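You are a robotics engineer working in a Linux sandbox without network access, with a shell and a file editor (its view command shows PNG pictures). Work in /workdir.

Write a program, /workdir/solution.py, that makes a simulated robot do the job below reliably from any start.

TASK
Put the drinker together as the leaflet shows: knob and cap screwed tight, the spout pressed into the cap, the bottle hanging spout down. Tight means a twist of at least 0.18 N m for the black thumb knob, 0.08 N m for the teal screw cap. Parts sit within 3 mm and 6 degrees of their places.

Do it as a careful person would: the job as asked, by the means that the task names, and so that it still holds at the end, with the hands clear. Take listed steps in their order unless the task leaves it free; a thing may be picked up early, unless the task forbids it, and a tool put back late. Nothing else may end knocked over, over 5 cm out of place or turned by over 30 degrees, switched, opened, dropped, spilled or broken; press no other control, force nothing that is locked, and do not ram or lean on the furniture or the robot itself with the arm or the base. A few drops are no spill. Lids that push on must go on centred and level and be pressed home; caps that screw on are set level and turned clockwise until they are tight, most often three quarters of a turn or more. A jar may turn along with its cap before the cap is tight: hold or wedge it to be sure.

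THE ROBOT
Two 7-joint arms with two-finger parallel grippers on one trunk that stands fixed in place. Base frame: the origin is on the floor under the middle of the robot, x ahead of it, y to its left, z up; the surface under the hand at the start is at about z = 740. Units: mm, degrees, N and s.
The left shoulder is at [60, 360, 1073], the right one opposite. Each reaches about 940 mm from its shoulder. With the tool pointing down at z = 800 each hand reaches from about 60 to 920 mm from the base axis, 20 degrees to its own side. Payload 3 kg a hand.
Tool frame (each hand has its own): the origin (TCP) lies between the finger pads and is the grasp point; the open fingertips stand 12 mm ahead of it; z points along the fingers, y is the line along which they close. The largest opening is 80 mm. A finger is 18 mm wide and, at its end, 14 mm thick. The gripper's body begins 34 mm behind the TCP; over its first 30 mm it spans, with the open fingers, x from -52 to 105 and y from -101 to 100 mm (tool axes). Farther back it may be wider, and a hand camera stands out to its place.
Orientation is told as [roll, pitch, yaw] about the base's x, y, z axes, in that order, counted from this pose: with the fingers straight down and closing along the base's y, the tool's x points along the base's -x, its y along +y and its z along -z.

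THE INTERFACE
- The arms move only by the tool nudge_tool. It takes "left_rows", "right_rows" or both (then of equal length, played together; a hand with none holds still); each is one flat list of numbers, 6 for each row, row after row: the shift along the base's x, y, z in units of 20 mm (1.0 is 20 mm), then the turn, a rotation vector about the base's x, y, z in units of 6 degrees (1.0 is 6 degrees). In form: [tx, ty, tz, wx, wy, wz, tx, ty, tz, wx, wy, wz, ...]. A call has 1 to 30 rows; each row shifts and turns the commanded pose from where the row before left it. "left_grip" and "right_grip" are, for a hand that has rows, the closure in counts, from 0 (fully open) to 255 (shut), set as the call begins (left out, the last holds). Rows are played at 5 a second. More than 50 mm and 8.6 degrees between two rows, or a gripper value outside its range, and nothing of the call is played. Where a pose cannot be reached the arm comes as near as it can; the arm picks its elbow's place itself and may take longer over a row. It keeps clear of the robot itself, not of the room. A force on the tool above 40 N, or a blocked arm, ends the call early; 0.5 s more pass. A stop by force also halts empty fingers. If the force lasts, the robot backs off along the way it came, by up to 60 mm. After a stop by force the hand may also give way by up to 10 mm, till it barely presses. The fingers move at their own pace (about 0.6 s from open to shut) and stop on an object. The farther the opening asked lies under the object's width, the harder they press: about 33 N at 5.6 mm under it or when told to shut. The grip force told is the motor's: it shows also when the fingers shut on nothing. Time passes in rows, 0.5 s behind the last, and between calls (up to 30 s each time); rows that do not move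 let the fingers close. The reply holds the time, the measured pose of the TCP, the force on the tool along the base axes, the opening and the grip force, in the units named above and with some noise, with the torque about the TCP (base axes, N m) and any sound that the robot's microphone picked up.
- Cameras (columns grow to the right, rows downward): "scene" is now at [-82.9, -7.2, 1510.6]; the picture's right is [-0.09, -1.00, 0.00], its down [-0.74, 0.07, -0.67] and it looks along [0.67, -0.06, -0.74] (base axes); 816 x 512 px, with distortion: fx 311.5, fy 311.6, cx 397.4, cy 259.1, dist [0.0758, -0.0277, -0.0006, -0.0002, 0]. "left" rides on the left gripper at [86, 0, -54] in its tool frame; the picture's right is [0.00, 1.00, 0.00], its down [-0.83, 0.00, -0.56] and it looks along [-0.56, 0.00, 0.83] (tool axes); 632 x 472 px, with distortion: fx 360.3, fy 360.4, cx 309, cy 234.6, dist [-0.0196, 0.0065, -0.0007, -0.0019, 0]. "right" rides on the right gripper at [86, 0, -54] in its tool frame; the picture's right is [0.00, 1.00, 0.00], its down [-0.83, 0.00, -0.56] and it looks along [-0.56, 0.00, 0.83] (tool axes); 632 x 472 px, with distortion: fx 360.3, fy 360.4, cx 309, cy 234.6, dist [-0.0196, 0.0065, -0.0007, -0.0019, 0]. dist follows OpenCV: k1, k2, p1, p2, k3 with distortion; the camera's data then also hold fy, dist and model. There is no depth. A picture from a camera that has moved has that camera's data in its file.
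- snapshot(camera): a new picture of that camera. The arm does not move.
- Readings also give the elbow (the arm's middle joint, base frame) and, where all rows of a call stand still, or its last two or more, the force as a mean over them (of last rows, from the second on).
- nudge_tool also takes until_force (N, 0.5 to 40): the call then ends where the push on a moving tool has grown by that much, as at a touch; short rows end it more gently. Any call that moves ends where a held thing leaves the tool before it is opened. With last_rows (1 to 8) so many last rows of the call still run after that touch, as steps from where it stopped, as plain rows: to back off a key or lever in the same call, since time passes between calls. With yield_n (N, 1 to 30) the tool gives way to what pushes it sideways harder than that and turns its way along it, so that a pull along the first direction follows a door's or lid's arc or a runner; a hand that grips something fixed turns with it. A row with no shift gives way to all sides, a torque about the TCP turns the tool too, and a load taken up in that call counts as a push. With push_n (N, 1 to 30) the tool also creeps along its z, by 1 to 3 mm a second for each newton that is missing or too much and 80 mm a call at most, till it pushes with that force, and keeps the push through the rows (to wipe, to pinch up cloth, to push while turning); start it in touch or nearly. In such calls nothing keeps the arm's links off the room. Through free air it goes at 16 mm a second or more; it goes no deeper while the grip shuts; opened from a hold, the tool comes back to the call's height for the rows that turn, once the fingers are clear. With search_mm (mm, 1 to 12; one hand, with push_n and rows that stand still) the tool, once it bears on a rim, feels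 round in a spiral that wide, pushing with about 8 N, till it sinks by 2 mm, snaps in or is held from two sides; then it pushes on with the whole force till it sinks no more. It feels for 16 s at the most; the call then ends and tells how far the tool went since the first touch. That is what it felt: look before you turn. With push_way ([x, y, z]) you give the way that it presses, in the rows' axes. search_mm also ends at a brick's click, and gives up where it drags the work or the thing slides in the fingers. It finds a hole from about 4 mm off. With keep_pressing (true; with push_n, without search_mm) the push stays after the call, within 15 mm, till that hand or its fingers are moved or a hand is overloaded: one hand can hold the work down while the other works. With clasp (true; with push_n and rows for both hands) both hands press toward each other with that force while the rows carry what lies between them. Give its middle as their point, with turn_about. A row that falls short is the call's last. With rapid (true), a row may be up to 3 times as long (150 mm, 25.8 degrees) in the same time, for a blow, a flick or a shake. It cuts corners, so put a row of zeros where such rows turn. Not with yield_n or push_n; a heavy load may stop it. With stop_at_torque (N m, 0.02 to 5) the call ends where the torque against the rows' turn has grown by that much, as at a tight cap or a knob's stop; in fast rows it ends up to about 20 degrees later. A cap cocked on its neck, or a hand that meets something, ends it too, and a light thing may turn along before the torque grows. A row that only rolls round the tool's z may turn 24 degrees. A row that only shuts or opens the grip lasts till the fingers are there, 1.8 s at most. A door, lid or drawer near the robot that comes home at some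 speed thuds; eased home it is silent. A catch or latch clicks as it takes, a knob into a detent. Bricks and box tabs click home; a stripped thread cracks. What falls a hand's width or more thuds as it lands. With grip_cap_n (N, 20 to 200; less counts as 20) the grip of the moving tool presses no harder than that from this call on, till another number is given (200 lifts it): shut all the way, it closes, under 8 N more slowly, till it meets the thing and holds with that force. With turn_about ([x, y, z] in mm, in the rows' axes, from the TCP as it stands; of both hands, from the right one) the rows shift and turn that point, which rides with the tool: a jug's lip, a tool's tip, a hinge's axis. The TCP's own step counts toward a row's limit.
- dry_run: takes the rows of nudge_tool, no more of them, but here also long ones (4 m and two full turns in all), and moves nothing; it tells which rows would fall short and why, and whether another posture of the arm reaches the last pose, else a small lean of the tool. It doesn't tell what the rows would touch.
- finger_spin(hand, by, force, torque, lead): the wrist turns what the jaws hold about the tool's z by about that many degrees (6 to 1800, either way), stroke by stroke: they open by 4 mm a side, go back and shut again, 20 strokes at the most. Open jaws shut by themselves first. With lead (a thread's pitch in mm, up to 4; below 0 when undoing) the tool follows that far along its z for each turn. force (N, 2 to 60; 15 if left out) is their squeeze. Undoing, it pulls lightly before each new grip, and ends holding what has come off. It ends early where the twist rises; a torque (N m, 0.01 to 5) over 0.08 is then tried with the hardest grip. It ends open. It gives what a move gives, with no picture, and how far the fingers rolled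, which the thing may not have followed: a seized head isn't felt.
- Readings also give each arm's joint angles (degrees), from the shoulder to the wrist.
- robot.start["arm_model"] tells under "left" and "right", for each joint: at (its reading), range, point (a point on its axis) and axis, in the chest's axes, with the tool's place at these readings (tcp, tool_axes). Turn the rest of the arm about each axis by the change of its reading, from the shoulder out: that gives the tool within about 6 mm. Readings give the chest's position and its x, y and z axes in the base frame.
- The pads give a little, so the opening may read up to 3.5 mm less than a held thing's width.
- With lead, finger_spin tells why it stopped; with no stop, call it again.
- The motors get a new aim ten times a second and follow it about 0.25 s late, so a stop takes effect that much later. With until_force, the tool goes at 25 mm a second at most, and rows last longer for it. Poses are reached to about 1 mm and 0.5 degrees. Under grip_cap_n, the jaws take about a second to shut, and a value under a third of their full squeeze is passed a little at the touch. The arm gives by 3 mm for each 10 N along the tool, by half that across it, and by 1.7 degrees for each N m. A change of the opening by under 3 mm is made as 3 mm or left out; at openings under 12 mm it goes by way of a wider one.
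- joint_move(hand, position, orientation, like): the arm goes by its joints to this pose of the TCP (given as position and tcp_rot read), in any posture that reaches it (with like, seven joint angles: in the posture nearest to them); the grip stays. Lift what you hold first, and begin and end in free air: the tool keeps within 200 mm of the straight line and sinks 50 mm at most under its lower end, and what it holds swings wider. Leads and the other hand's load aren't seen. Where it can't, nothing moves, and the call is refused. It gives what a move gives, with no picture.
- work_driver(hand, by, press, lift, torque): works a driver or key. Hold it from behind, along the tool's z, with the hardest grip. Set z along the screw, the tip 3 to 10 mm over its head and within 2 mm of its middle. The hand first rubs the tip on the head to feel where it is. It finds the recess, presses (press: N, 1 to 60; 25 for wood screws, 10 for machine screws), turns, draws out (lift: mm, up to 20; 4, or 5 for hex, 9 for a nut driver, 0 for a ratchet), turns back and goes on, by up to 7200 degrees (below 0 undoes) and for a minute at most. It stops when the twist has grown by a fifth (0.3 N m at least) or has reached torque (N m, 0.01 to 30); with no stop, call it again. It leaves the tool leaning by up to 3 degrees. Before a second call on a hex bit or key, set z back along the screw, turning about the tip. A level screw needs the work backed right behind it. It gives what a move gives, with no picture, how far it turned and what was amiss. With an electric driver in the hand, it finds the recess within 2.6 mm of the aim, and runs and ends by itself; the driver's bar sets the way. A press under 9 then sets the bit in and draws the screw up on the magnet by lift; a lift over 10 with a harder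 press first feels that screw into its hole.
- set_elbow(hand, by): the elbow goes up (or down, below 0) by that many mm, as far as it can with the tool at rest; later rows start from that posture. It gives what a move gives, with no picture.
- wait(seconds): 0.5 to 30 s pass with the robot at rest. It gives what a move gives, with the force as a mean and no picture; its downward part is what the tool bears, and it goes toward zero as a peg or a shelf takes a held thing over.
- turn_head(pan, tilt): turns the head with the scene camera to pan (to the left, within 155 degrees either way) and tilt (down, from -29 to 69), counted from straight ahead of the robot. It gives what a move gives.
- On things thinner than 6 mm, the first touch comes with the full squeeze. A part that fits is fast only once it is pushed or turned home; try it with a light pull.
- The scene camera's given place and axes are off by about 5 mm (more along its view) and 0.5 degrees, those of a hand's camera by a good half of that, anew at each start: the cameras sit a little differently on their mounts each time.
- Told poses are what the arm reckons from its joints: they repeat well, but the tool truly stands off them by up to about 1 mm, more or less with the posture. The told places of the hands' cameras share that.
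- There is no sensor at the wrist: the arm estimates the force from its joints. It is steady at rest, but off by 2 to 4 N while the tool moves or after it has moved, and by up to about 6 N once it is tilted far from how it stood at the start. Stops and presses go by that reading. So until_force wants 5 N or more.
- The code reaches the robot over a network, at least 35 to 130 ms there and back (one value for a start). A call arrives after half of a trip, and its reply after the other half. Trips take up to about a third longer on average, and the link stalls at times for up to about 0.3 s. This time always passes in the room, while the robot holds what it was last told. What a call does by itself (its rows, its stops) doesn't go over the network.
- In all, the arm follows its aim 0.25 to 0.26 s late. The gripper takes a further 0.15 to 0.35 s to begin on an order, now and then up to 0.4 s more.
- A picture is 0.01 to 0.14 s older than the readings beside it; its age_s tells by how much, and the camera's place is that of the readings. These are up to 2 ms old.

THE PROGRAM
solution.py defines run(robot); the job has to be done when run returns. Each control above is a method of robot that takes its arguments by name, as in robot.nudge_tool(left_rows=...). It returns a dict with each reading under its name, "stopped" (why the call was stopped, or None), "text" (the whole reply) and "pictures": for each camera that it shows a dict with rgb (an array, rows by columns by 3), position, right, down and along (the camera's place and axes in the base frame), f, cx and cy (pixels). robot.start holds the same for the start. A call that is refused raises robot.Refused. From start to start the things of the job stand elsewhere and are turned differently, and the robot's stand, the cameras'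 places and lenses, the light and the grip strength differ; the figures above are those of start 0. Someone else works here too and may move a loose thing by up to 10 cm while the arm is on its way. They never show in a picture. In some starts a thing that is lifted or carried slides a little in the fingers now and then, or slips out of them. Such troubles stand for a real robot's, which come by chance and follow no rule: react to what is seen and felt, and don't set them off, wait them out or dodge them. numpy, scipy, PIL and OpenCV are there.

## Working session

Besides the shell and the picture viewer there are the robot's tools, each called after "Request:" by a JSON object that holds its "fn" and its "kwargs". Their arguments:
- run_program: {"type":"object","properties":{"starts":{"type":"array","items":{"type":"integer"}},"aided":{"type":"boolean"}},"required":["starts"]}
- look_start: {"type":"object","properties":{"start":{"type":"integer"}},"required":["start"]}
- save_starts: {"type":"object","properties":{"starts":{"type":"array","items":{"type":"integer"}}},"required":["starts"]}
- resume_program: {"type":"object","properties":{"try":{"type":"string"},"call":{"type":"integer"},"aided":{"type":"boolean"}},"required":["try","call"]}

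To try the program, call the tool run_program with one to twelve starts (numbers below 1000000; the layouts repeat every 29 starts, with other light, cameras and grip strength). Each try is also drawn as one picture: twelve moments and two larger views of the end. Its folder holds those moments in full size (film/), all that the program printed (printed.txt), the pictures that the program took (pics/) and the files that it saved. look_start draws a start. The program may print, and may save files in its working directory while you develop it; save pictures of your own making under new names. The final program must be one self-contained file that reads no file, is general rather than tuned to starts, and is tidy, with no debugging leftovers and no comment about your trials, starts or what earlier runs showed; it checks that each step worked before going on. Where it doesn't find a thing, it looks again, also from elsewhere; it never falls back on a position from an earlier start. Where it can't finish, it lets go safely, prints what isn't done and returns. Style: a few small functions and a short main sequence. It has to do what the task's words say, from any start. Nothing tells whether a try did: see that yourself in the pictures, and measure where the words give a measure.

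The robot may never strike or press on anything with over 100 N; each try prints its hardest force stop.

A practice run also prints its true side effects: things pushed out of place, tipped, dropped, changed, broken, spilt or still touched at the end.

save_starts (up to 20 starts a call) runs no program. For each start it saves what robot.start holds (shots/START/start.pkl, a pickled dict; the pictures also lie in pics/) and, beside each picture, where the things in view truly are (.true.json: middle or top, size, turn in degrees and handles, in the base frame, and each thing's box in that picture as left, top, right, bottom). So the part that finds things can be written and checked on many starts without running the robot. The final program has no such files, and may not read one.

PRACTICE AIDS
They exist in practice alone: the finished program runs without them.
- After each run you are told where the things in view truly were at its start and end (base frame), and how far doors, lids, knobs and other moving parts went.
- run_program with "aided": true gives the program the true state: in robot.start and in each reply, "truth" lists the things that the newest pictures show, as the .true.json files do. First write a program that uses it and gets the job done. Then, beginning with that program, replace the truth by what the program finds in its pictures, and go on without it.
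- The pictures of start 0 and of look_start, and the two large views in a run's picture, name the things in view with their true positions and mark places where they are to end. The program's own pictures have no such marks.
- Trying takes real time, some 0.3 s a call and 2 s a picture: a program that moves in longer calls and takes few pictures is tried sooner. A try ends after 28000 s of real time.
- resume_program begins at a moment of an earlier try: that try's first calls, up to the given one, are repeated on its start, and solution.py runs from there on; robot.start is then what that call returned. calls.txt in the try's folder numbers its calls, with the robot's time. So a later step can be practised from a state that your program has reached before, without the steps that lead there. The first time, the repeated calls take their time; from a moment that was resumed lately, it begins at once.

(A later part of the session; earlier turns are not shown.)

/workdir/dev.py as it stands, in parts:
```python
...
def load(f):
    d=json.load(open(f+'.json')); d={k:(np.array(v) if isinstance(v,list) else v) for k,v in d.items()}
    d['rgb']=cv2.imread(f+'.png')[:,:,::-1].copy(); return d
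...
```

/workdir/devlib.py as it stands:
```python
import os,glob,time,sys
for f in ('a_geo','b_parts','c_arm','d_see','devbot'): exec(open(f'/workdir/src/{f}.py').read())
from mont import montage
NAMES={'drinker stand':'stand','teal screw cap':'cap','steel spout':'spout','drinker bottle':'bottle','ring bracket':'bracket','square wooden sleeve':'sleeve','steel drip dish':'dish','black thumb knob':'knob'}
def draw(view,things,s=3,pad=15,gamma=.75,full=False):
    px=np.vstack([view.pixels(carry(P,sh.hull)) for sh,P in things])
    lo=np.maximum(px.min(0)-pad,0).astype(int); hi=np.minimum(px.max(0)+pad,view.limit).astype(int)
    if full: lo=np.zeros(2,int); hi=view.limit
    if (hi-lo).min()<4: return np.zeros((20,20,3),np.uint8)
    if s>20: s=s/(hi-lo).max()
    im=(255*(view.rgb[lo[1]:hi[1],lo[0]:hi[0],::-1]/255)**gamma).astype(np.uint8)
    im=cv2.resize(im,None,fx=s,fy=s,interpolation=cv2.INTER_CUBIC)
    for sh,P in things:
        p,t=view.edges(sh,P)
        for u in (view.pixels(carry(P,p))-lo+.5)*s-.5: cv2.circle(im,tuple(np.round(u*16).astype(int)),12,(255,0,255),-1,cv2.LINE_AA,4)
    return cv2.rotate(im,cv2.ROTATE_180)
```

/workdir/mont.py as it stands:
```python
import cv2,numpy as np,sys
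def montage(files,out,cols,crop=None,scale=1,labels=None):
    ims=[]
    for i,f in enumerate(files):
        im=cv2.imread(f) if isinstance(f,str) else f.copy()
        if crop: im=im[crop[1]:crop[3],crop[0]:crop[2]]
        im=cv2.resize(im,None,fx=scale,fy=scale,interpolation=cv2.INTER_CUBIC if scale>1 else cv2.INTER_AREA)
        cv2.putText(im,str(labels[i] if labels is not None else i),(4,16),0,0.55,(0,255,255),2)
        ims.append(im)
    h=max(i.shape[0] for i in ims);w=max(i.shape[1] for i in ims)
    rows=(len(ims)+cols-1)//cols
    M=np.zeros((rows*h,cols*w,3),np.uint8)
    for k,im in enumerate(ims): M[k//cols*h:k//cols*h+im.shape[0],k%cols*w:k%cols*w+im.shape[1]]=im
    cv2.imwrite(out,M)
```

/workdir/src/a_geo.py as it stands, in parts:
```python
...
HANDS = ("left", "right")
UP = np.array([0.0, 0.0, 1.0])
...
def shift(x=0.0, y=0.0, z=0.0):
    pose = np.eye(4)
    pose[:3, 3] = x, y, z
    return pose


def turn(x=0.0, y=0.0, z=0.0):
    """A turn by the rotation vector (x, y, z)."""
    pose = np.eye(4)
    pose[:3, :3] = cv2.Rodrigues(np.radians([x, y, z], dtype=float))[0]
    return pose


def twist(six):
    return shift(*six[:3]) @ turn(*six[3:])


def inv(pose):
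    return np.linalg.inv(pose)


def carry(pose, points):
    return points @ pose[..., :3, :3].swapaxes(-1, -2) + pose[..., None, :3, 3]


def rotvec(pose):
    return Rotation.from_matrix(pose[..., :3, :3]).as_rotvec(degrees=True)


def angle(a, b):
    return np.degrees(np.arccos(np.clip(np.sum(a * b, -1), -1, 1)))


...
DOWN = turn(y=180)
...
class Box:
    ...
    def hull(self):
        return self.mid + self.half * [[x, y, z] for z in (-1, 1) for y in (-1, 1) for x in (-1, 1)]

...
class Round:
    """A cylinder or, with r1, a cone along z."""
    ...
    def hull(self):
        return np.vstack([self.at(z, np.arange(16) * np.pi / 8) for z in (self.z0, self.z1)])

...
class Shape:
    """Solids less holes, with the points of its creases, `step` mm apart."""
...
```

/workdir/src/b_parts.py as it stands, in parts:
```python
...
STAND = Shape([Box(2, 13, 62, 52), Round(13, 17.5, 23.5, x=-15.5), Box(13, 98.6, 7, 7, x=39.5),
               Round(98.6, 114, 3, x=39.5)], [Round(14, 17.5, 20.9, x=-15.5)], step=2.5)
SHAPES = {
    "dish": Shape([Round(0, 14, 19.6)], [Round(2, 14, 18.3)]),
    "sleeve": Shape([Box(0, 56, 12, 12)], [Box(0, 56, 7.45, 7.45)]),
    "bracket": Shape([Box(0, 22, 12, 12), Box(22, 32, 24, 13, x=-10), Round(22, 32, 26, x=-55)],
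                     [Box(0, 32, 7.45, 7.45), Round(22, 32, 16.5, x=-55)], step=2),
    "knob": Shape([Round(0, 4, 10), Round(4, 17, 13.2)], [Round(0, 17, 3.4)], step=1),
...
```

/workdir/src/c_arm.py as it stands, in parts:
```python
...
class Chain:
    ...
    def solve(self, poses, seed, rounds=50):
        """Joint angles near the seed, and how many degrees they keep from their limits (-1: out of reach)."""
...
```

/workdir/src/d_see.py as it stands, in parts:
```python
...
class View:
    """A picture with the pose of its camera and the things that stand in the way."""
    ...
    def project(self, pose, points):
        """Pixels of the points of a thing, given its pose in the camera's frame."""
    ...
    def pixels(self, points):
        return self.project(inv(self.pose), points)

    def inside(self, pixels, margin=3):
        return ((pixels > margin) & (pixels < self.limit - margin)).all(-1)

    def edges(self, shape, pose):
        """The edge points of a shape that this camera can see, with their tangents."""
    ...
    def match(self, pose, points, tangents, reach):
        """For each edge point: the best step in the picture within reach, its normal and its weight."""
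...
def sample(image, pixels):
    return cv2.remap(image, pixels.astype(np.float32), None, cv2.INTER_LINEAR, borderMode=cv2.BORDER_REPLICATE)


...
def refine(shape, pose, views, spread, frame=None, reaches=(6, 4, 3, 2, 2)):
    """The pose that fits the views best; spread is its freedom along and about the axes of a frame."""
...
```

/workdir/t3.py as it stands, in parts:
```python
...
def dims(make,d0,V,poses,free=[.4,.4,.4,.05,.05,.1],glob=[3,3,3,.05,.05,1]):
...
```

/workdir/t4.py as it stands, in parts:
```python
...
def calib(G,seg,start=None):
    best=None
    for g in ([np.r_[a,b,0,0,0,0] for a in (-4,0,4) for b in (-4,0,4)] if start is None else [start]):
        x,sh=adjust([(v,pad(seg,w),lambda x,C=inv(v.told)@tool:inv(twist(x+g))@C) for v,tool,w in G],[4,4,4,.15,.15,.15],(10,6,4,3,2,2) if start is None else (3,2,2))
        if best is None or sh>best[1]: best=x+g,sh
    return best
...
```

View /workdir/v/a.png

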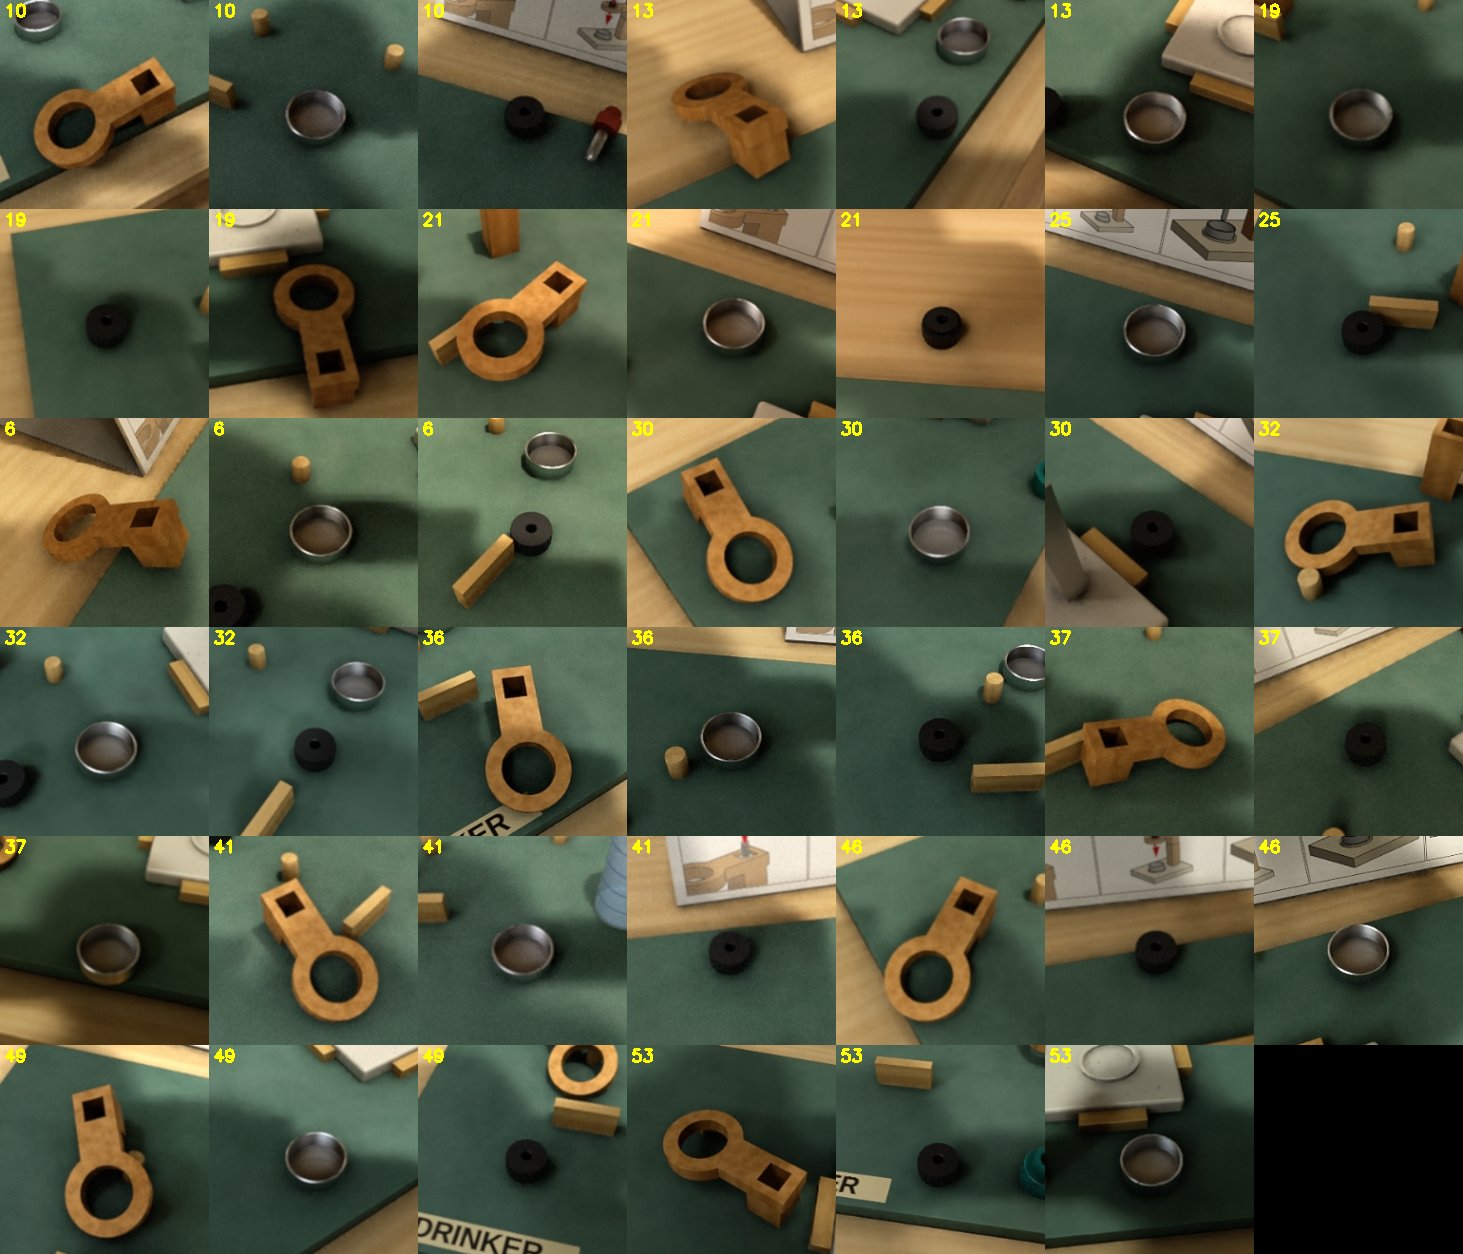

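```bash
cd /workdir; cat > label.py <<'E'
# poses of all things in the collected runs (dev only)
from t4 import *
seg=np.array([[[-8.71, 1.51, -5.07], [-8.78, 7.0, -5.19]], [[8.35, 9.42, -3.49], [8.17, 9.43, 9.51]], [[7.32, 1.99, 11.0], [7.32, 8.49, 11.16]], [[-7.5, 8.02, -5.24], [6.0, 8.02, -5.26]], [[8.1, 14.38, -4.0], [7.95, 14.33, 9.51]]])
OUT={};ims=[];lab=[]
for f in sorted(glob.glob('runs/00[89]*/shots.pkl')):
    S=pickle.load(open(f,'rb')); M={}
    for h in HANDS:
        M[h]=twist(calib([(View(p),p['tool'],p['opening']) for p in S if p['hand']==h and p['tag'] in('fingers','survey')],seg)[0])
    T={}
    for p in S:
        for t in p['truth'] or []: T[t['name']]=t
    poses={}
    for name,n in NAMES.items():
        t=T[name]; shp=STAND if n=='stand' else SHAPES[n]; c=t['centre']
        V=[View(p,M[p['hand']]) for p in S if p['tag'] in (name,'survey')]
        if n=='stand': poses[n]=shift(c[0],c[1],757); continue
        hyp=[shift(*c)@turn(z=t['yaw']+y)@turn(y=-t['tilt'])@shift(*-shp.mid) for y in ((0,90,180,270) if n in('bracket','sleeve') else range(0,360,15) if t['tilt']==90 else (0,))]
        r=[refine(shp,P,V,[1,1,1,5,5,5] if t['tilt'] else [.5,.5,.1,.1,.1,2]) for P in hyp]
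        P,s=max(r,key=lambda a:a[1]); poses[n]=P
        if n in('bracket','spout') :
            v=[View(p,M[p['hand']]) for p in S if p['tag']==name]
            if v: ims.append(draw(v[0],[(shp,P)],200)); lab.append(f"{f.split('start')[1].split('/')[0]} {s:.2f} {angle(P[:3,2],UP):.0f}/{t['tilt']}")
    OUT[f]=dict(mount=M,poses=poses,truth=T)
pickle.dump(OUT,open('v/labels.pkl','wb'))
montage(ims,'v/a.png',7,labels=lab)
E
time python3 label.py
```

```text
real	0m23.186s
user	0m23.018s
sys	0m0.301s
```

View /workdir/v/a.png

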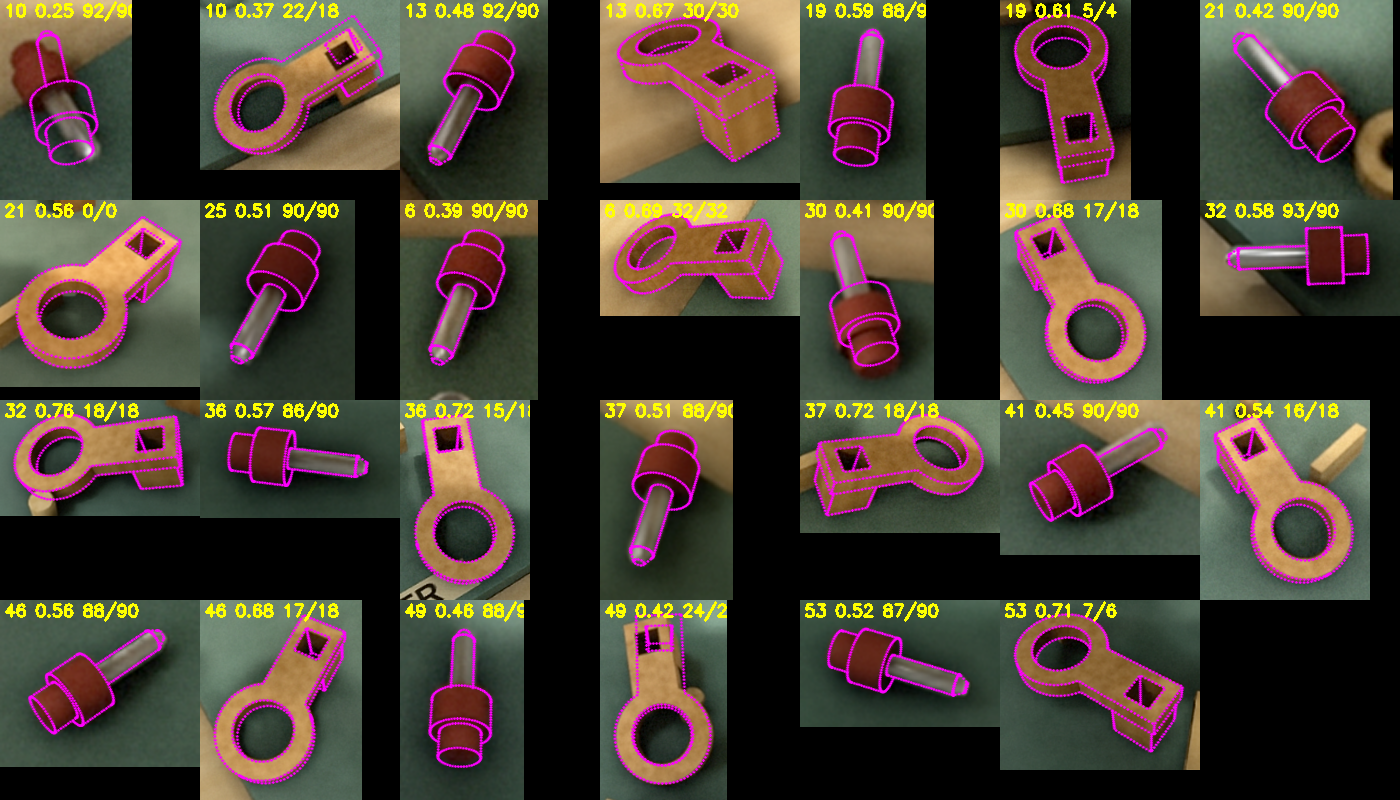

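```bash
cd /workdir; cat > t9.py <<'E'
from devlib import *
L=pickle.load(open('v/labels.pkl','rb'))
def mask(v,solids,P):
    m=np.zeros(v.rgb.shape[:2],np.uint8)
    for s in solids:
        c=carry(inv(v.pose)@P,s.hull())
        if c[:,2].min()<20: continue
        cv2.fillConvexPoly(m,cv2.convexHull(np.round(v.pixels(carry(P,s.hull()))).astype(np.int32)),1)
    return m
def quad(v,P,x0,x1,y0,y1,z):
    g=np.stack(np.meshgrid(np.arange(x0,x1,2.),np.arange(y0,y1,2.),[z]),-1).reshape(-1,3)
    u=v.pixels(carry(P,g)); u=np.round(u[v.inside(u)]).astype(int); m=np.zeros(v.rgb.shape[:2],np.uint8); m[u[:,1],u[:,0]]=1; return m
er=lambda m,k=3:cv2.erode(m,np.ones((k,k),np.uint8))
D={};rng=np.random.default_rng(0)
for f,l in L.items():
    S=pickle.load(open(f,'rb')); st=f.split('start')[1].split('/')[0]; ps=l['poses']
    for h in HANDS:
        ref=None
        for p in S:
            if p['hand']!=h or p['tag']=='fingers':continue
            v=View(p,l['mount'][h]); rgb=cv2.GaussianBlur(v.rgb,(0,0),1.0); lg=np.log(rgb+6)
            allm=sum(mask(v,(STAND if n=='stand' else SHAPES[n]).solids,P) for n,P in ps.items())>0
            free=~cv2.dilate(allm.astype(np.uint8),np.ones((9,9))).astype(bool); free[330:]=False
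            M={'board':quad(v,ps['stand'],-110,145,-385,385,0)&free,'table':(quad(v,ps['stand'],-195,-165,-300,300,-17)|quad(v,ps['stand'],-150,200,410,450,-17)|quad(v,ps['stand'],-150,200,-450,-410,-17)|quad(v,ps['stand'],170,180,-400,400,-17))&free}
            if ref is None:
                b=lg[M['board']>0]; y=b.mean(1); ref=np.median(b[(y>np.percentile(y,50))&(y<np.percentile(y,90))],0); print(st,h,np.exp(ref)-6,end=' | ')
            elif p['tag']=='drinker stand':
                b=lg[M['board']>0]; y=b.mean(1); print(np.exp(np.median(b[(y>np.percentile(y,50))&(y<np.percentile(y,90))],0))-6)
            M['stand']=er(mask(v,STAND.solids[:1],ps['stand']),7)&(1-mask(v,STAND.solids[2:],ps['stand']))
            M['post']=er(mask(v,STAND.solids[2:3],ps['stand']),5)
            for n in SHAPES:
                if (n,st) in (('spout','10'),('spout','21'),('spout','30'),('bracket','10'),('bracket','49')):continue
                sh=SHAPES[n]
                if n=='spout': M['red']=er(mask(v,sh.solids[:2],ps[n]),5); M['tube']=er(mask(v,sh.solids[2:],ps[n]))&(1-mask(v,sh.solids[:2],ps[n]))
                else: M[n]=er(mask(v,sh.solids,ps[n])&(1-mask(v,sh.holes,ps[n])*(n=='bracket')),5)
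            for n,m in M.items():
                m=m.copy(); m[330:]=0
                px=(lg-ref)[m>0]
                if len(px): D.setdefault(n,[]).append(px[rng.choice(len(px),min(len(px)//3+1,400))])
D={n:np.vstack(a) for n,a in D.items()}
F={n:np.c_[a[:,0]-a[:,1],a[:,2]-a[:,1],a[:,1]] for n,a in D.items()}
pickle.dump(F,open('v/colours.pkl','wb'))
for n,a in F.items(): print(n,len(a),np.percentile(a,[10,50,90],0).T.round(2).tolist())
cols={'board':(0,110,0),'table':(150,220,255),'stand':(255,255,255),'post':(160,160,160),'dish':(255,0,255),'sleeve':(0,80,200),'bracket':(0,140,255),'knob':(90,90,90),'cap':(200,200,0),'red':(0,0,255),'tube':(200,150,200),'bottle':(255,130,60)}
im=np.zeros((700,1500,3),np.uint8)
for rep in range(8):
  for n,a in F.items():
    for q in a[rng.choice(len(a),120)]:
        cv2.circle(im,(int(330+q[0]*190),int(300-q[1]*280)),1,cols[n],-1); cv2.circle(im,(int(1080+q[0]*190),int(330-q[2]*170)),1,cols[n],-1)
cv2.imwrite('v/a.png',im)
E
python3 t9.py
```

```text
10 left [ 95.9  121.17 101.39] | [ 97.41 123.98 103.27]
10 right [110.78 136.43 113.52] | [100.8  125.62 103.6 ]
13 left [ 88.62 108.    85.69] | [ 82.85 101.8   79.73]
13 right [ 88.   104.98  82.55] | [ 89.74 108.46  84.87]
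19 left [65.49 81.73 62.29] | [70.36 87.48 66.44]
19 right [ 85.9  110.12  87.62] | [ 80.71 104.83  83.04]
21 left [108.92 125.52  97.88] | [113.59 131.44 102.02]
21 right [104.5  129.02 106.1 ] | [106.17 132.47 107.9 ]
25 left [68.37 87.52 72.75] | [73.59 94.42 78.41]
25 right [73.24 94.23 79.13] | [70.54 92.18 76.73]
6 left [110.16 130.85  98.97] | [117.96 141.58 106.89]
6 right [121.99 144.82 112.82] | [120.07 143.3  111.24]
30 left [73.76 93.57 75.72] | [70.44 89.52 71.51]
30 right [75.86 94.59 76.62] | [77.96 98.62 79.12]
32 left [ 74.35 101.37  88.25] | [ 72.83 100.7   86.87]
32 right [65.23 88.27 76.15] | [72.48 98.94 84.61]
36 left [ 92.24 117.02  97.1 ] | [ 89.64 113.85  94.08]
36 right [ 93.67 120.35 101.87] | [ 92.6  121.17 101.92]
37 left [ 86.82 107.03  83.03] | [ 83.35 103.69  80.  ]
37 right [ 85.57 105.8   80.32] | [ 83.92 105.63  79.79]
41 left [106.27 131.93 109.16] | [104.77 130.81 108.02]
41 right [102.3  123.8  100.67] | [112.5  137.55 111.8 ]
46 left [ 81.01 103.21  84.59] | [ 92.96 118.69  97.46]
46 right [104.1  131.41 108.98] | [ 99.64 127.74 105.2 ]
49 left [ 95.63 123.42 104.45] | [104.16 134.88 113.62]
49 right [ 89.43 112.08  94.05] | [ 90.62 114.64  96.21]
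53 left [62.96 82.95 68.25] | [72.78 95.92 78.44]
53 right [68.07 93.52 76.19] | [ 72.73 101.1   82.84]
board 60800 [[-0.07, -0.02, 0.01], [-0.11, -0.01, 0.01], [-0.78, -0.1, 0.09]]
table 53612 [[0.36, 0.41, 0.46], [-0.31, -0.21, -0.16], [-0.18, 0.36, 0.55]]
stand 47269 [[0.24, 0.29, 0.33], [-0.03, 0.05, 0.09], [-0.16, 0.52, 0.68]]
post 31815 [[0.14, 0.29, 0.33], [-0.08, -0.0, 0.04], [-0.57, -0.18, 0.3]]
dish 32753 [[-0.04, 0.26, 0.36], [-0.1, 0.07, 0.17], [-1.05, -0.4, 0.44]]
sleeve 27291 [[0.55, 0.64, 0.77], [-0.85, -0.67, -0.38], [-1.54, -0.54, 0.0]]
knob 18601 [[0.11, 0.25, 0.31], [-0.01, 0.1, 0.15], [-2.17, -1.42, -0.72]]
bottle 21493 [[0.0, 0.06, 0.11], [0.15, 0.21, 0.24], [-0.22, 0.05, 0.3]]
cap 20299 [[-1.34, -0.98, -0.42], [-0.04, 0.06, 0.11], [-1.41, -0.6, 0.09]]
red 7775 [[0.88, 1.21, 1.41], [-0.3, -0.2, -0.06], [-2.07, -1.27, -0.56]]
tube 3205 [[0.21, 0.28, 0.35], [-0.06, 0.02, 0.12], [-0.58, -0.21, 0.32]]
bracket 18209 [[0.51, 0.59, 0.69], [-0.76, -0.5, -0.39], [-0.82, 0.03, 0.31]]
```

View /workdir/v/a.png

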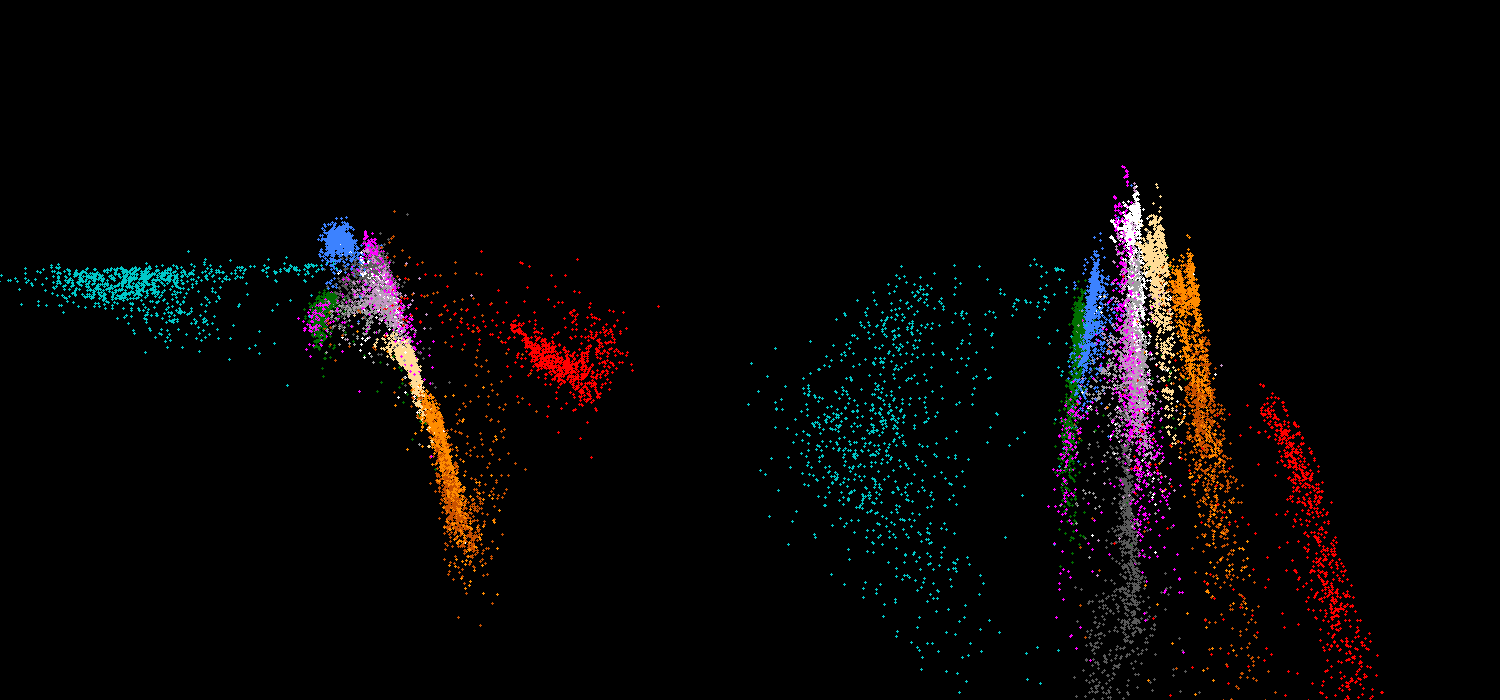

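```bash
cd /workdir; cat > t10.py <<'E'
from devlib import *
F=pickle.load(open('v/colours.pkl','rb'))
F['wood']=np.vstack([F['sleeve'][::2],F['bracket']]); F['steel']=np.vstack([F['dish'][F['dish'][:,0]>.12],F['tube']])
for n in ('board','table','stand','steel','wood','knob','bottle','cap','red'):
    a=F[n]; w=np.ones(len(a))
    for i in range(8):
        m=(a*w[:,None]).sum(0)/w.sum(); C=((a-m).T*w)@(a-m)/len(a); d=np.einsum('ni,ij,nj->n',a-m,np.linalg.inv(C),a-m); w=(6+3)/(6+d)
    sl=C[:2,2]/C[2,2]; sd=np.sqrt(np.r_[np.diag(C)[:2]-sl**2*C[2,2],C[2,2]])
    print(n,m.round(2),sd.round(3),sl.round(2))
L=pickle.load(open('v/labels.pkl','rb'))
FIX={'bx+':(lambda d:Shape([Box(0,d[2],d[3],d[4],x=d[0],y=d[1])]),[69,0,10,6,24]),'bx-':(lambda d:Shape([Box(0,d[2],d[3],d[4],x=d[0],y=d[1])]),[-69,0,10,6,24]),
'by+':(lambda d:Shape([Box(0,d[2],d[3],d[4],x=d[0],y=d[1])]),[0,59,10,24,6]),'by-':(lambda d:Shape([Box(0,d[2],d[3],d[4],x=d[0],y=d[1])]),[0,-59,10,24,6]),
'peg1':(lambda d:Shape([Round(0,d[2],d[3],x=d[0],y=d[1])]),[55,142,15,6]),'peg2':(lambda d:Shape([Round(0,d[2],d[3],x=d[0],y=d[1])]),[50,245,15,6]),
'rest':(lambda d:Shape([Box(0,d[2],d[3],d[4],x=d[0],y=d[1])]),[-27,245,20,5,22]),'sock':(lambda d:Shape([Round(0,d[2],d[3],x=d[0],y=d[1])]),[0,-250,7,12])}
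from scipy.optimize import minimize
VS=[]
for f,l in list(L.items())[6:]:
    S=pickle.load(open(f,'rb'))
    for p in S:
        if p['hand']!='scene' and p['tag']!='fingers':
            v=View(p,l['mount'][p['hand']]); v.rgb=v.rgb.astype(np.uint8); VS.append((v,l['poses']['stand']))
for n,(mk,d0) in FIX.items():
    d=np.array(d0,float)
    for reach in (8,6,4,3,3,2):
        A=np.eye(len(d))*.5;b=np.zeros(len(d));sh=mk(d);hit=[]
        for v,P in VS:
            p,t=v.edges(sh,P)
            if len(p)<10 or v.pixels(carry(P,p))[:,1].max()>330: continue
            C=inv(v.pose)@P; _,nr,cl,off=v.match(C,p,t,reach); u=v.project(C,p); J=[]
            half=np.array([d[3],d[-1],d[2]]); rel=(p-[d[0],d[1],0])/half
            dp=[np.tile([1,0,0],(len(p),1)),np.tile([0,1,0],(len(p),1)),rel*[0,0,1]]+([rel*[1,1,0]] if len(d)==4 else [rel*[1,0,0],rel*[0,1,0]])
            J=np.array([((v.project(C,p+.01*e)-u)*nr).sum(1)/.01 for e in dp]); w=cl/(1+(off/(.35*reach))**2)
            A+=(J*w)@J.T;b+=(J*w)@off;hit.append(np.mean(cl*np.exp(-(off/1.5)**2)))
        d=d+np.linalg.solve(A,b)
    print(n,d.round(1),np.mean(hit).round(2),len(hit))
S=pickle.load(open('runs/010_start0/shots.pkl','rb'))
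ims=[(255*(cv2.rotate(p['rgb'][:,:,::-1].copy(),cv2.ROTATE_180)[0:330,230:400]/255.)**.7).astype(np.uint8) for p in (S[1],S[3],S[5])]
montage(ims,'v/a.png',3,scale=2.6)
E
python3 t10.py
```

```text
board [-0.02 -0.02 -0.16] [0.02 0.02 0.28] [0.07 0.09]
table [ 0.41 -0.22  0.31] [0.03 0.03 0.23] [-0.09  0.17]
stand [0.28 0.05 0.43] [0.03 0.02 0.29] [-0.04  0.1 ]
steel [ 0.28  0.08 -0.21] [0.04 0.06 0.49] [-0.07  0.12]
wood [ 0.61 -0.59 -0.22] [0.05 0.1  0.44] [-0.11  0.25]
knob [ 0.24  0.1  -1.36] [0.06 0.05 0.49] [0.02 0.04]
bottle [0.06 0.21 0.07] [0.03 0.03 0.18] [0.11 0.07]
cap [-1.    0.05 -0.56] [0.28 0.04 0.47] [0.1  0.07]
red [ 1.21 -0.21 -1.23] [0.14 0.07 0.51] [-0.23  0.02]
bx+ [69.1  0.1  8.   5.3 23.6] 0.42 48
bx- [-67.9   0.2   8.7   6.4  23.8] 0.54 56
by+ [-0.9 58.3  9.9 23.5  5.9] 0.44 47
by- [ -0.2 -58.3   9.2  23.8   5.7] 0.5 53
peg1 [ 54.1 141.1  14.3   4.3] 0.26 47
peg2 [ 49.4 246.2  13.8   5.5] 0.16 33
rest [-26.9 245.4  19.7   5.9  20.6] 0.21 38
sock [   0.2 -248.5    6.1   10.4] 0.41 29
```

View /workdir/v/a.png

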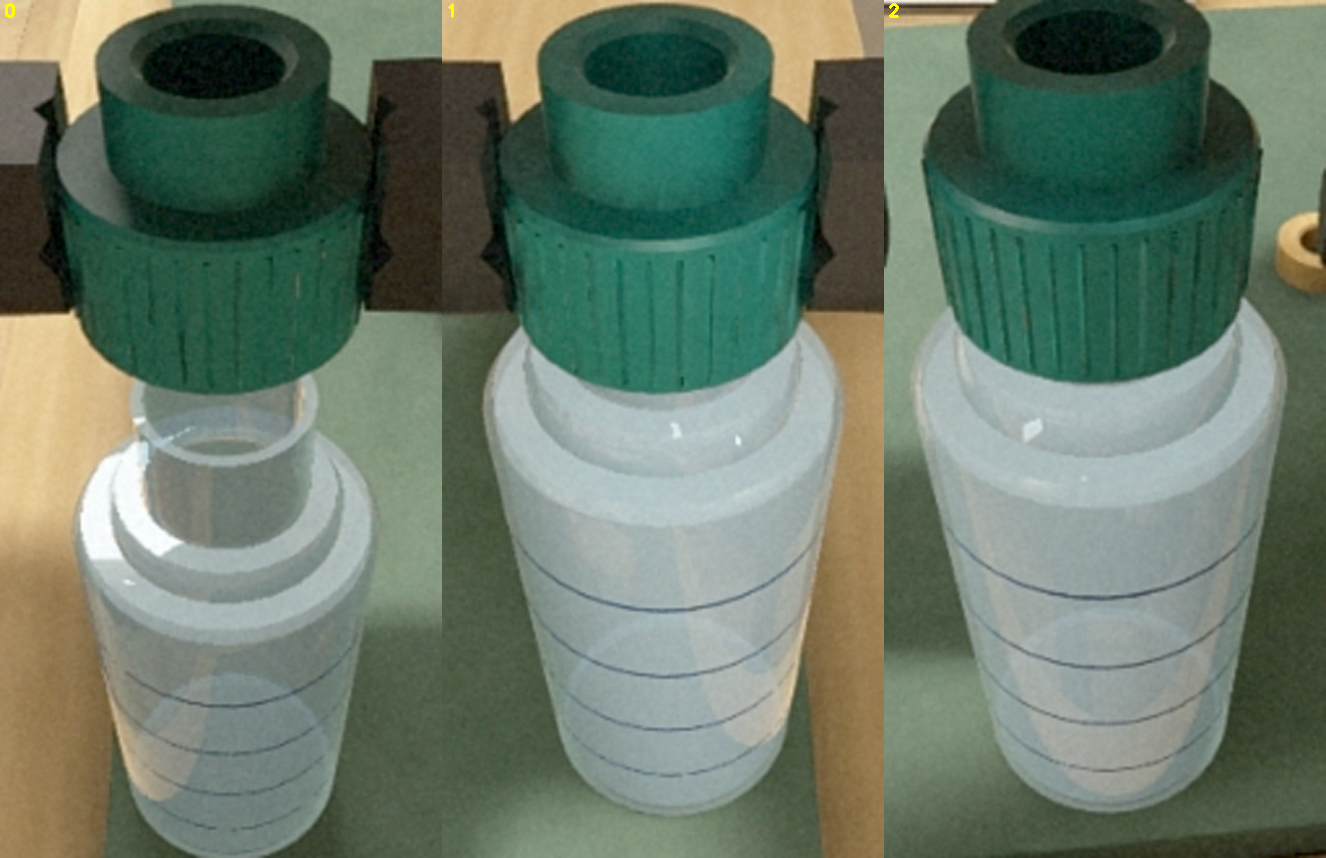

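```bash
cd /workdir; cat > t11.py <<'E'
from devlib import *
L=pickle.load(open('v/labels.pkl','rb'))
ims=[];lab=[]
for f,l in list(L.items())[4:]:
    S=pickle.load(open(f,'rb')); P=l['poses']['stand']; halves=[]
    for p in S:
        if p['tag']=='survey':
            v=View(p,l['mount'][p['hand']]); s=1 if p['hand']=='left' else -1
            ys=np.arange(400,70,-1.) if s>0 else np.arange(-70,-400,-1.)
            g=np.stack(np.broadcast_arrays(np.arange(100,-60,-1.)[:,None],ys[None],10.),-1)
            im=sample(v.rgb,v.pixels(carry(P,g.reshape(-1,3))).reshape(g.shape[:2]+(2,)))[:,:,::-1].astype(np.uint8).copy()
            for x,y in((54,141),(50,245),(-27,245),(0,-250)): cv2.drawMarker(im,(int(ys[0]-y),100-x),(255,0,255),cv2.MARKER_CROSS,8)
            halves.append(im)
    ims.append(np.hstack(halves)); lab.append(f.split('start')[1].split('/')[0])
montage(ims,'v/a.png',2,labels=lab)
E
python3 t11.py
```

```text
(no output)
```

View /workdir/v/a.png

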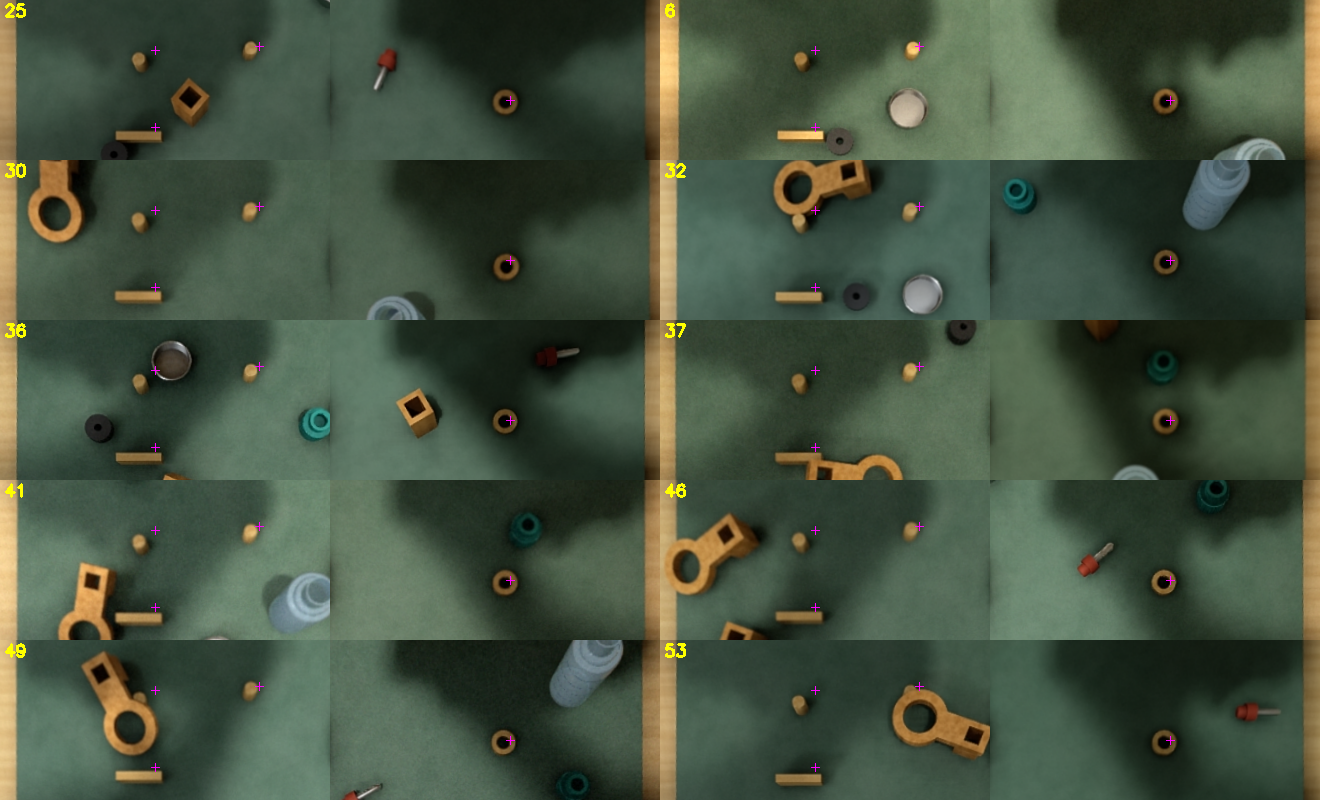

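```bash
cd /workdir; sed -i 's/\[55,142,15,6\]/[50,150,18,6]/; s/\[50,245,15,6\]/[40,260,18,6]/; s/\[-27,245,20,5,22\]/[-35,260,20,5,22]/; s/\[0,-250,7,12\]/[0,-245,7,12]/' t10.py; python3 t10.py | tail -4; cat t3.py | head -50
```

```text
peg1 [ 49.3 150.2  14.9   6. ] 0.56 47
peg2 [ 36.8 260.5  19.3   6.1] 0.58 29
rest [-37.5 260.3  21.4   3.9  21.7] 0.59 35
sock [   0.  -244.6    7.4   11.8] 0.64 29
from devlib import *
S=pickle.load(open('runs/006_start28/shots.pkl','rb'))
mount,poses=pickle.load(open('v/cal28.pkl','rb'))
def raw(sh,eye):
    lines=[l for s in sh.solids for l in s.outline(sh.step,eye)]
    return [np.vstack(c) for c in zip((sh.points,sh.tangents),*lines)]
def dims(make,d0,V,poses,free=[.4,.4,.4,.05,.05,.1],glob=[3,3,3,.05,.05,1]):
    keys=list(d0); d=np.array([d0[k][0] for k in keys],float); d00=d.copy(); sg=np.array([d0[k][1] for k in keys])
    nd=len(d); N=nd+6+6*len(V); x=np.zeros(N); sp=np.r_[sg,glob,np.tile(free,len(V))]
    for reach in (4,3,3,2,2,2,2,1.5,1.5,1.5,1.5):
        d=d00+x[:nd]; mk=lambda d:make(**dict(zip(keys,d)))
        sh=mk(d); pert=[mk(d+1e-5*e) for e in np.eye(nd)]
        A=np.diag(sp**-2.); b=-x/sp**2; hit=[]
        for i,(v,P0) in enumerate(zip(V,poses)):
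            sl=slice(nd+6+6*i,nd+12+6*i)
            pl=lambda x:inv(v.pose)@P0@twist(x[nd:nd+6])@twist(x[sl])
            C=pl(x); eye=inv(C)[:3,3]; p,t=raw(sh,eye); ok=~sh.hides(p,eye)&v.inside(v.project(C,p))
            _,n,cl,off=v.match(C,p[ok],t[ok],reach); u=v.project(C,p[ok]); J=np.zeros((N,ok.sum()))
            for k in range(nd):
                pk=raw(pert[k],eye)[0]
                if len(pk)==len(p): J[k]=((v.project(C,pk[ok])-u)*n).sum(1)/1e-5
            for k in list(range(nd,nd+6))+list(range(N))[sl]:
                J[k]=((v.project(pl(x+1e-3*np.eye(N)[k]),p[ok])-u)*n).sum(1)/1e-3
            w=cl/(1+(off/(.35*reach))**2); A+=(J*w)@J.T; b+=(J*w)@off; hit.append((cl*np.exp(-(off/1.2)**2)).mean())
        x+=np.linalg.solve(A,b)
    print({k:round(float(a),2) for k,a in zip(keys,d00+x[:nd])},'share',round(np.mean(hit),3),'shift',x[nd:nd+3],'rms',x[nd+6:].reshape(-1,6).std(0)[:3])
if __name__=='__main__':
  V=lambda n:[View(p,mount[p['hand']]) for p in S if p['tag']==n]
  v=V('square wooden sleeve'); dims(lambda h,a,b:Shape([Box(0,h,a,a)],[Box(0,h,b,b)],1.503),dict(h=(56,1),a=(12,1),b=(7.4,1)),v,[poses['sleeve']]*9)
  v=V('ring bracket'); dims(lambda f,z,w,e,R,r,c,b,z2:Shape([Box(0,z,f,f),Box(z,32,(e+35)/2,w,x=(e-35)/2),Round(z2,32,R,x=-c)],[Box(0,32,b,b),Round(z2,32,r,x=-c)],2.003),dict(f=(12,1),z=(20,2),w=(13.5,1),e=(13,1),R=(26,1),r=(16.5,1),c=(55,1),b=(7.4,1),z2=(20.,2)),v,[poses['bracket']]*9)
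  v=V('black thumb knob'); dims(lambda R,z,r,b:Shape([Round(0,z,b),Round(z,17,R)],[Round(0,17,r)],1.003),dict(R=(13,1),z=(4,2),r=(3.3,1),b=(10,1)),v,[poses['knob']]*9)
  v=V('teal screw cap'); dims(lambda R,z,b,r,h:Shape([Round(0,z,R),Round(z,h,b)],[Round(0,h,r)],1.003),dict(R=(15,1),z=(16,2),b=(10,1),r=(6.2,1),h=(24,1)),v,[poses['cap']]*9)
  v=V('steel spout'); dims(lambda p,z1,R,z2,t,z3,h,tip,c:Shape([Round(0,1,c,p),Round(1,z1,p),Round(z1,z2,R),Round(z2,z3,t),Round(z3,h,t,tip)],[],.803),dict(p=(6,1),z1=(7,1),R=(8.5,1),z2=(18,1),t=(3.5,1),z3=(39,1),h=(42,1),tip=(1.5,1),c=(5.2,1)),v,[poses['spout']]*9,glob=[3,3,3,1,1,1])
  v=V('drinker bottle'); dims(lambda R,z1,z2,r2,n,h:Shape([Round(0,z1,R),Round(z1,z2,R,r2),Round(z2,h,n)],[Round(z2,h,n-.8)],2.003),dict(R=(21,1),z1=(74,2),z2=(82,2),r2=(15,2),n=(11,1),h=(100,1)),v,[shift(0,0,-2)@poses['bottle']]*9)
  v=V('steel drip dish'); dims(lambda R,r,B,h,f:Shape([Round(0,h-1,B),Round(h-1,h,R)],[Round(f,h,r)],1.503),dict(R=(20.3,1),r=(18,1),B=(19.5,1),h=(14,1),f=(2,1)),v,[shift(*poses['dish'][:3,3])]*9)
  for h in HANDS:
    v=[View(p,mount[h]) for p in S if p['tag']=='drinker stand' and p['hand']==h]
    dims(lambda hx,hy,t,rx,R,r,rz,px,a,pz,s,sz,z0:Shape([Box(z0,t,hx,hy),Round(t,rz,R,x=rx),Box(t,pz,a,a,x=px),Round(pz,sz,s,x=px)],[Round(t,rz,r,x=rx)],2.503),dict(hx=(62,1),hy=(52,1),t=(14,1),rx=(-15,1),R=(23.5,1),r=(20.5,1),rz=(17,1),px=(40,1),a=(7,1),pz=(99,2),s=(3,1),sz=(114,1),z0=(.5,1)),v,[poses['stand'+h]]*9)
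```

```bash
cd /workdir; cat > t12.py <<'E'
from t3 import *
from t4 import calib
seg=np.array([[[-8.71, 1.51, -5.07], [-8.78, 7.0, -5.19]], [[8.35, 9.42, -3.49], [8.17, 9.43, 9.51]], [[7.32, 1.99, 11.0], [7.32, 8.49, 11.16]], [[-7.5, 8.02, -5.24], [6.0, 8.02, -5.26]], [[8.1, 14.38, -4.0], [7.95, 14.33, 9.51]]])
S=pickle.load(open('runs/010_start0/shots.pkl','rb'))
x,sh=calib([(View(p),p['tool'],p['opening']) for p in S[5:]],seg); print(x,sh)
for p in S: print(p['opening'],calib([(View(p),p['tool'],p['opening'])],seg))
V=[View(p,twist(x)) for p in S]
L=pickle.load(open('v/labels.pkl','rb')); VV=[V[1]];PP=[shift(448,-219,757)]
for f,l in L.items():
    for p in pickle.load(open(f,'rb')):
        if p['tag']=='drinker bottle': VV.append(View(p,l['mount'][p['hand']])); PP.append(refine(SHAPES['bottle'],l['poses']['bottle'],VV[-1:],[1,1,.1,.1,.1,.1])[0])
mk=lambda R,z1,z2,r2,n,h,w:Shape([Round(0,z1,R),Round(z1,z2,r2),Round(z2,h,n)],[Round(z2,h,w)],2.003)
dims(mk,dict(R=(21,1),z1=(75,2),z2=(81,2),r2=(15.7,2),n=(10.7,1),h=(100,1),w=(9.5,1)),VV,PP,free=[.6,.6,.3,.05,.05,.05],glob=[.1,.1,.1,.05,.05,.1])
B=mk(21,76,82,15.7,11,100,9.7)
P,s=refine(B,PP[0],V[1:2],[2,2,.5,.1,.1,.1]); C,s2=refine(SHAPES['cap'],S[1]['tool']@DOWN@shift(0,0,-14),V[1:2],[2,2,2,2,2,2]); print(P[:3,3],s,C[:3,3],rotvec(C),s2)
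cv2.imwrite('v/a.png',draw(V[1],[(B,P),(SHAPES['cap'],C)],2.8))
E
python3 t12.py
```

```text
[-0.48 -2.38  2.37  0.01  0.01  0.03] 0.37412866024047214
29.2 (array([-0.37, -3.14,  0.74,  0.  ,  0.02,  0.07]), np.float64(0.4975342808434846))
29.2 (array([-0.54, -3.87, -0.35, -0.01,  0.02,  0.05]), np.float64(0.5006957004865681))
29.2 (array([-0.49, -3.66, -0.45, -0.  ,  0.04,  0.07]), np.float64(0.49892472461368426))
29.2 (array([ 0.14, -3.6 ,  0.21, -0.  , -0.01, -0.02]), np.float64(0.37000382056522185))
29.2 (array([-5.48, -4.02,  1.26,  0.01, -0.02, -0.05]), np.float64(0.4707850066288415))
45.7 (array([-5.54, -3.29,  2.51,  0.01,  0.01,  0.02]), np.float64(0.45726756494146614))
49.7 (array([-0.22, -2.22,  3.28,  0.  ,  0.03,  0.06]), np.float64(0.5054833265548223))
{'R': 20.96, 'z1': 77.93, 'z2': 83.85, 'r2': 15.55, 'n': 10.94, 'h': 99.28, 'w': 9.5} share 0.601 shift [-0.06 -0.04 -0.05] rms [0.55 0.32 0.17]
[ 446.77 -218.44  756.37] 0.2829215011223935 [ 446.54 -218.52  871.05] [ 1.96  0.89 89.77] 0.22294307802093666
```

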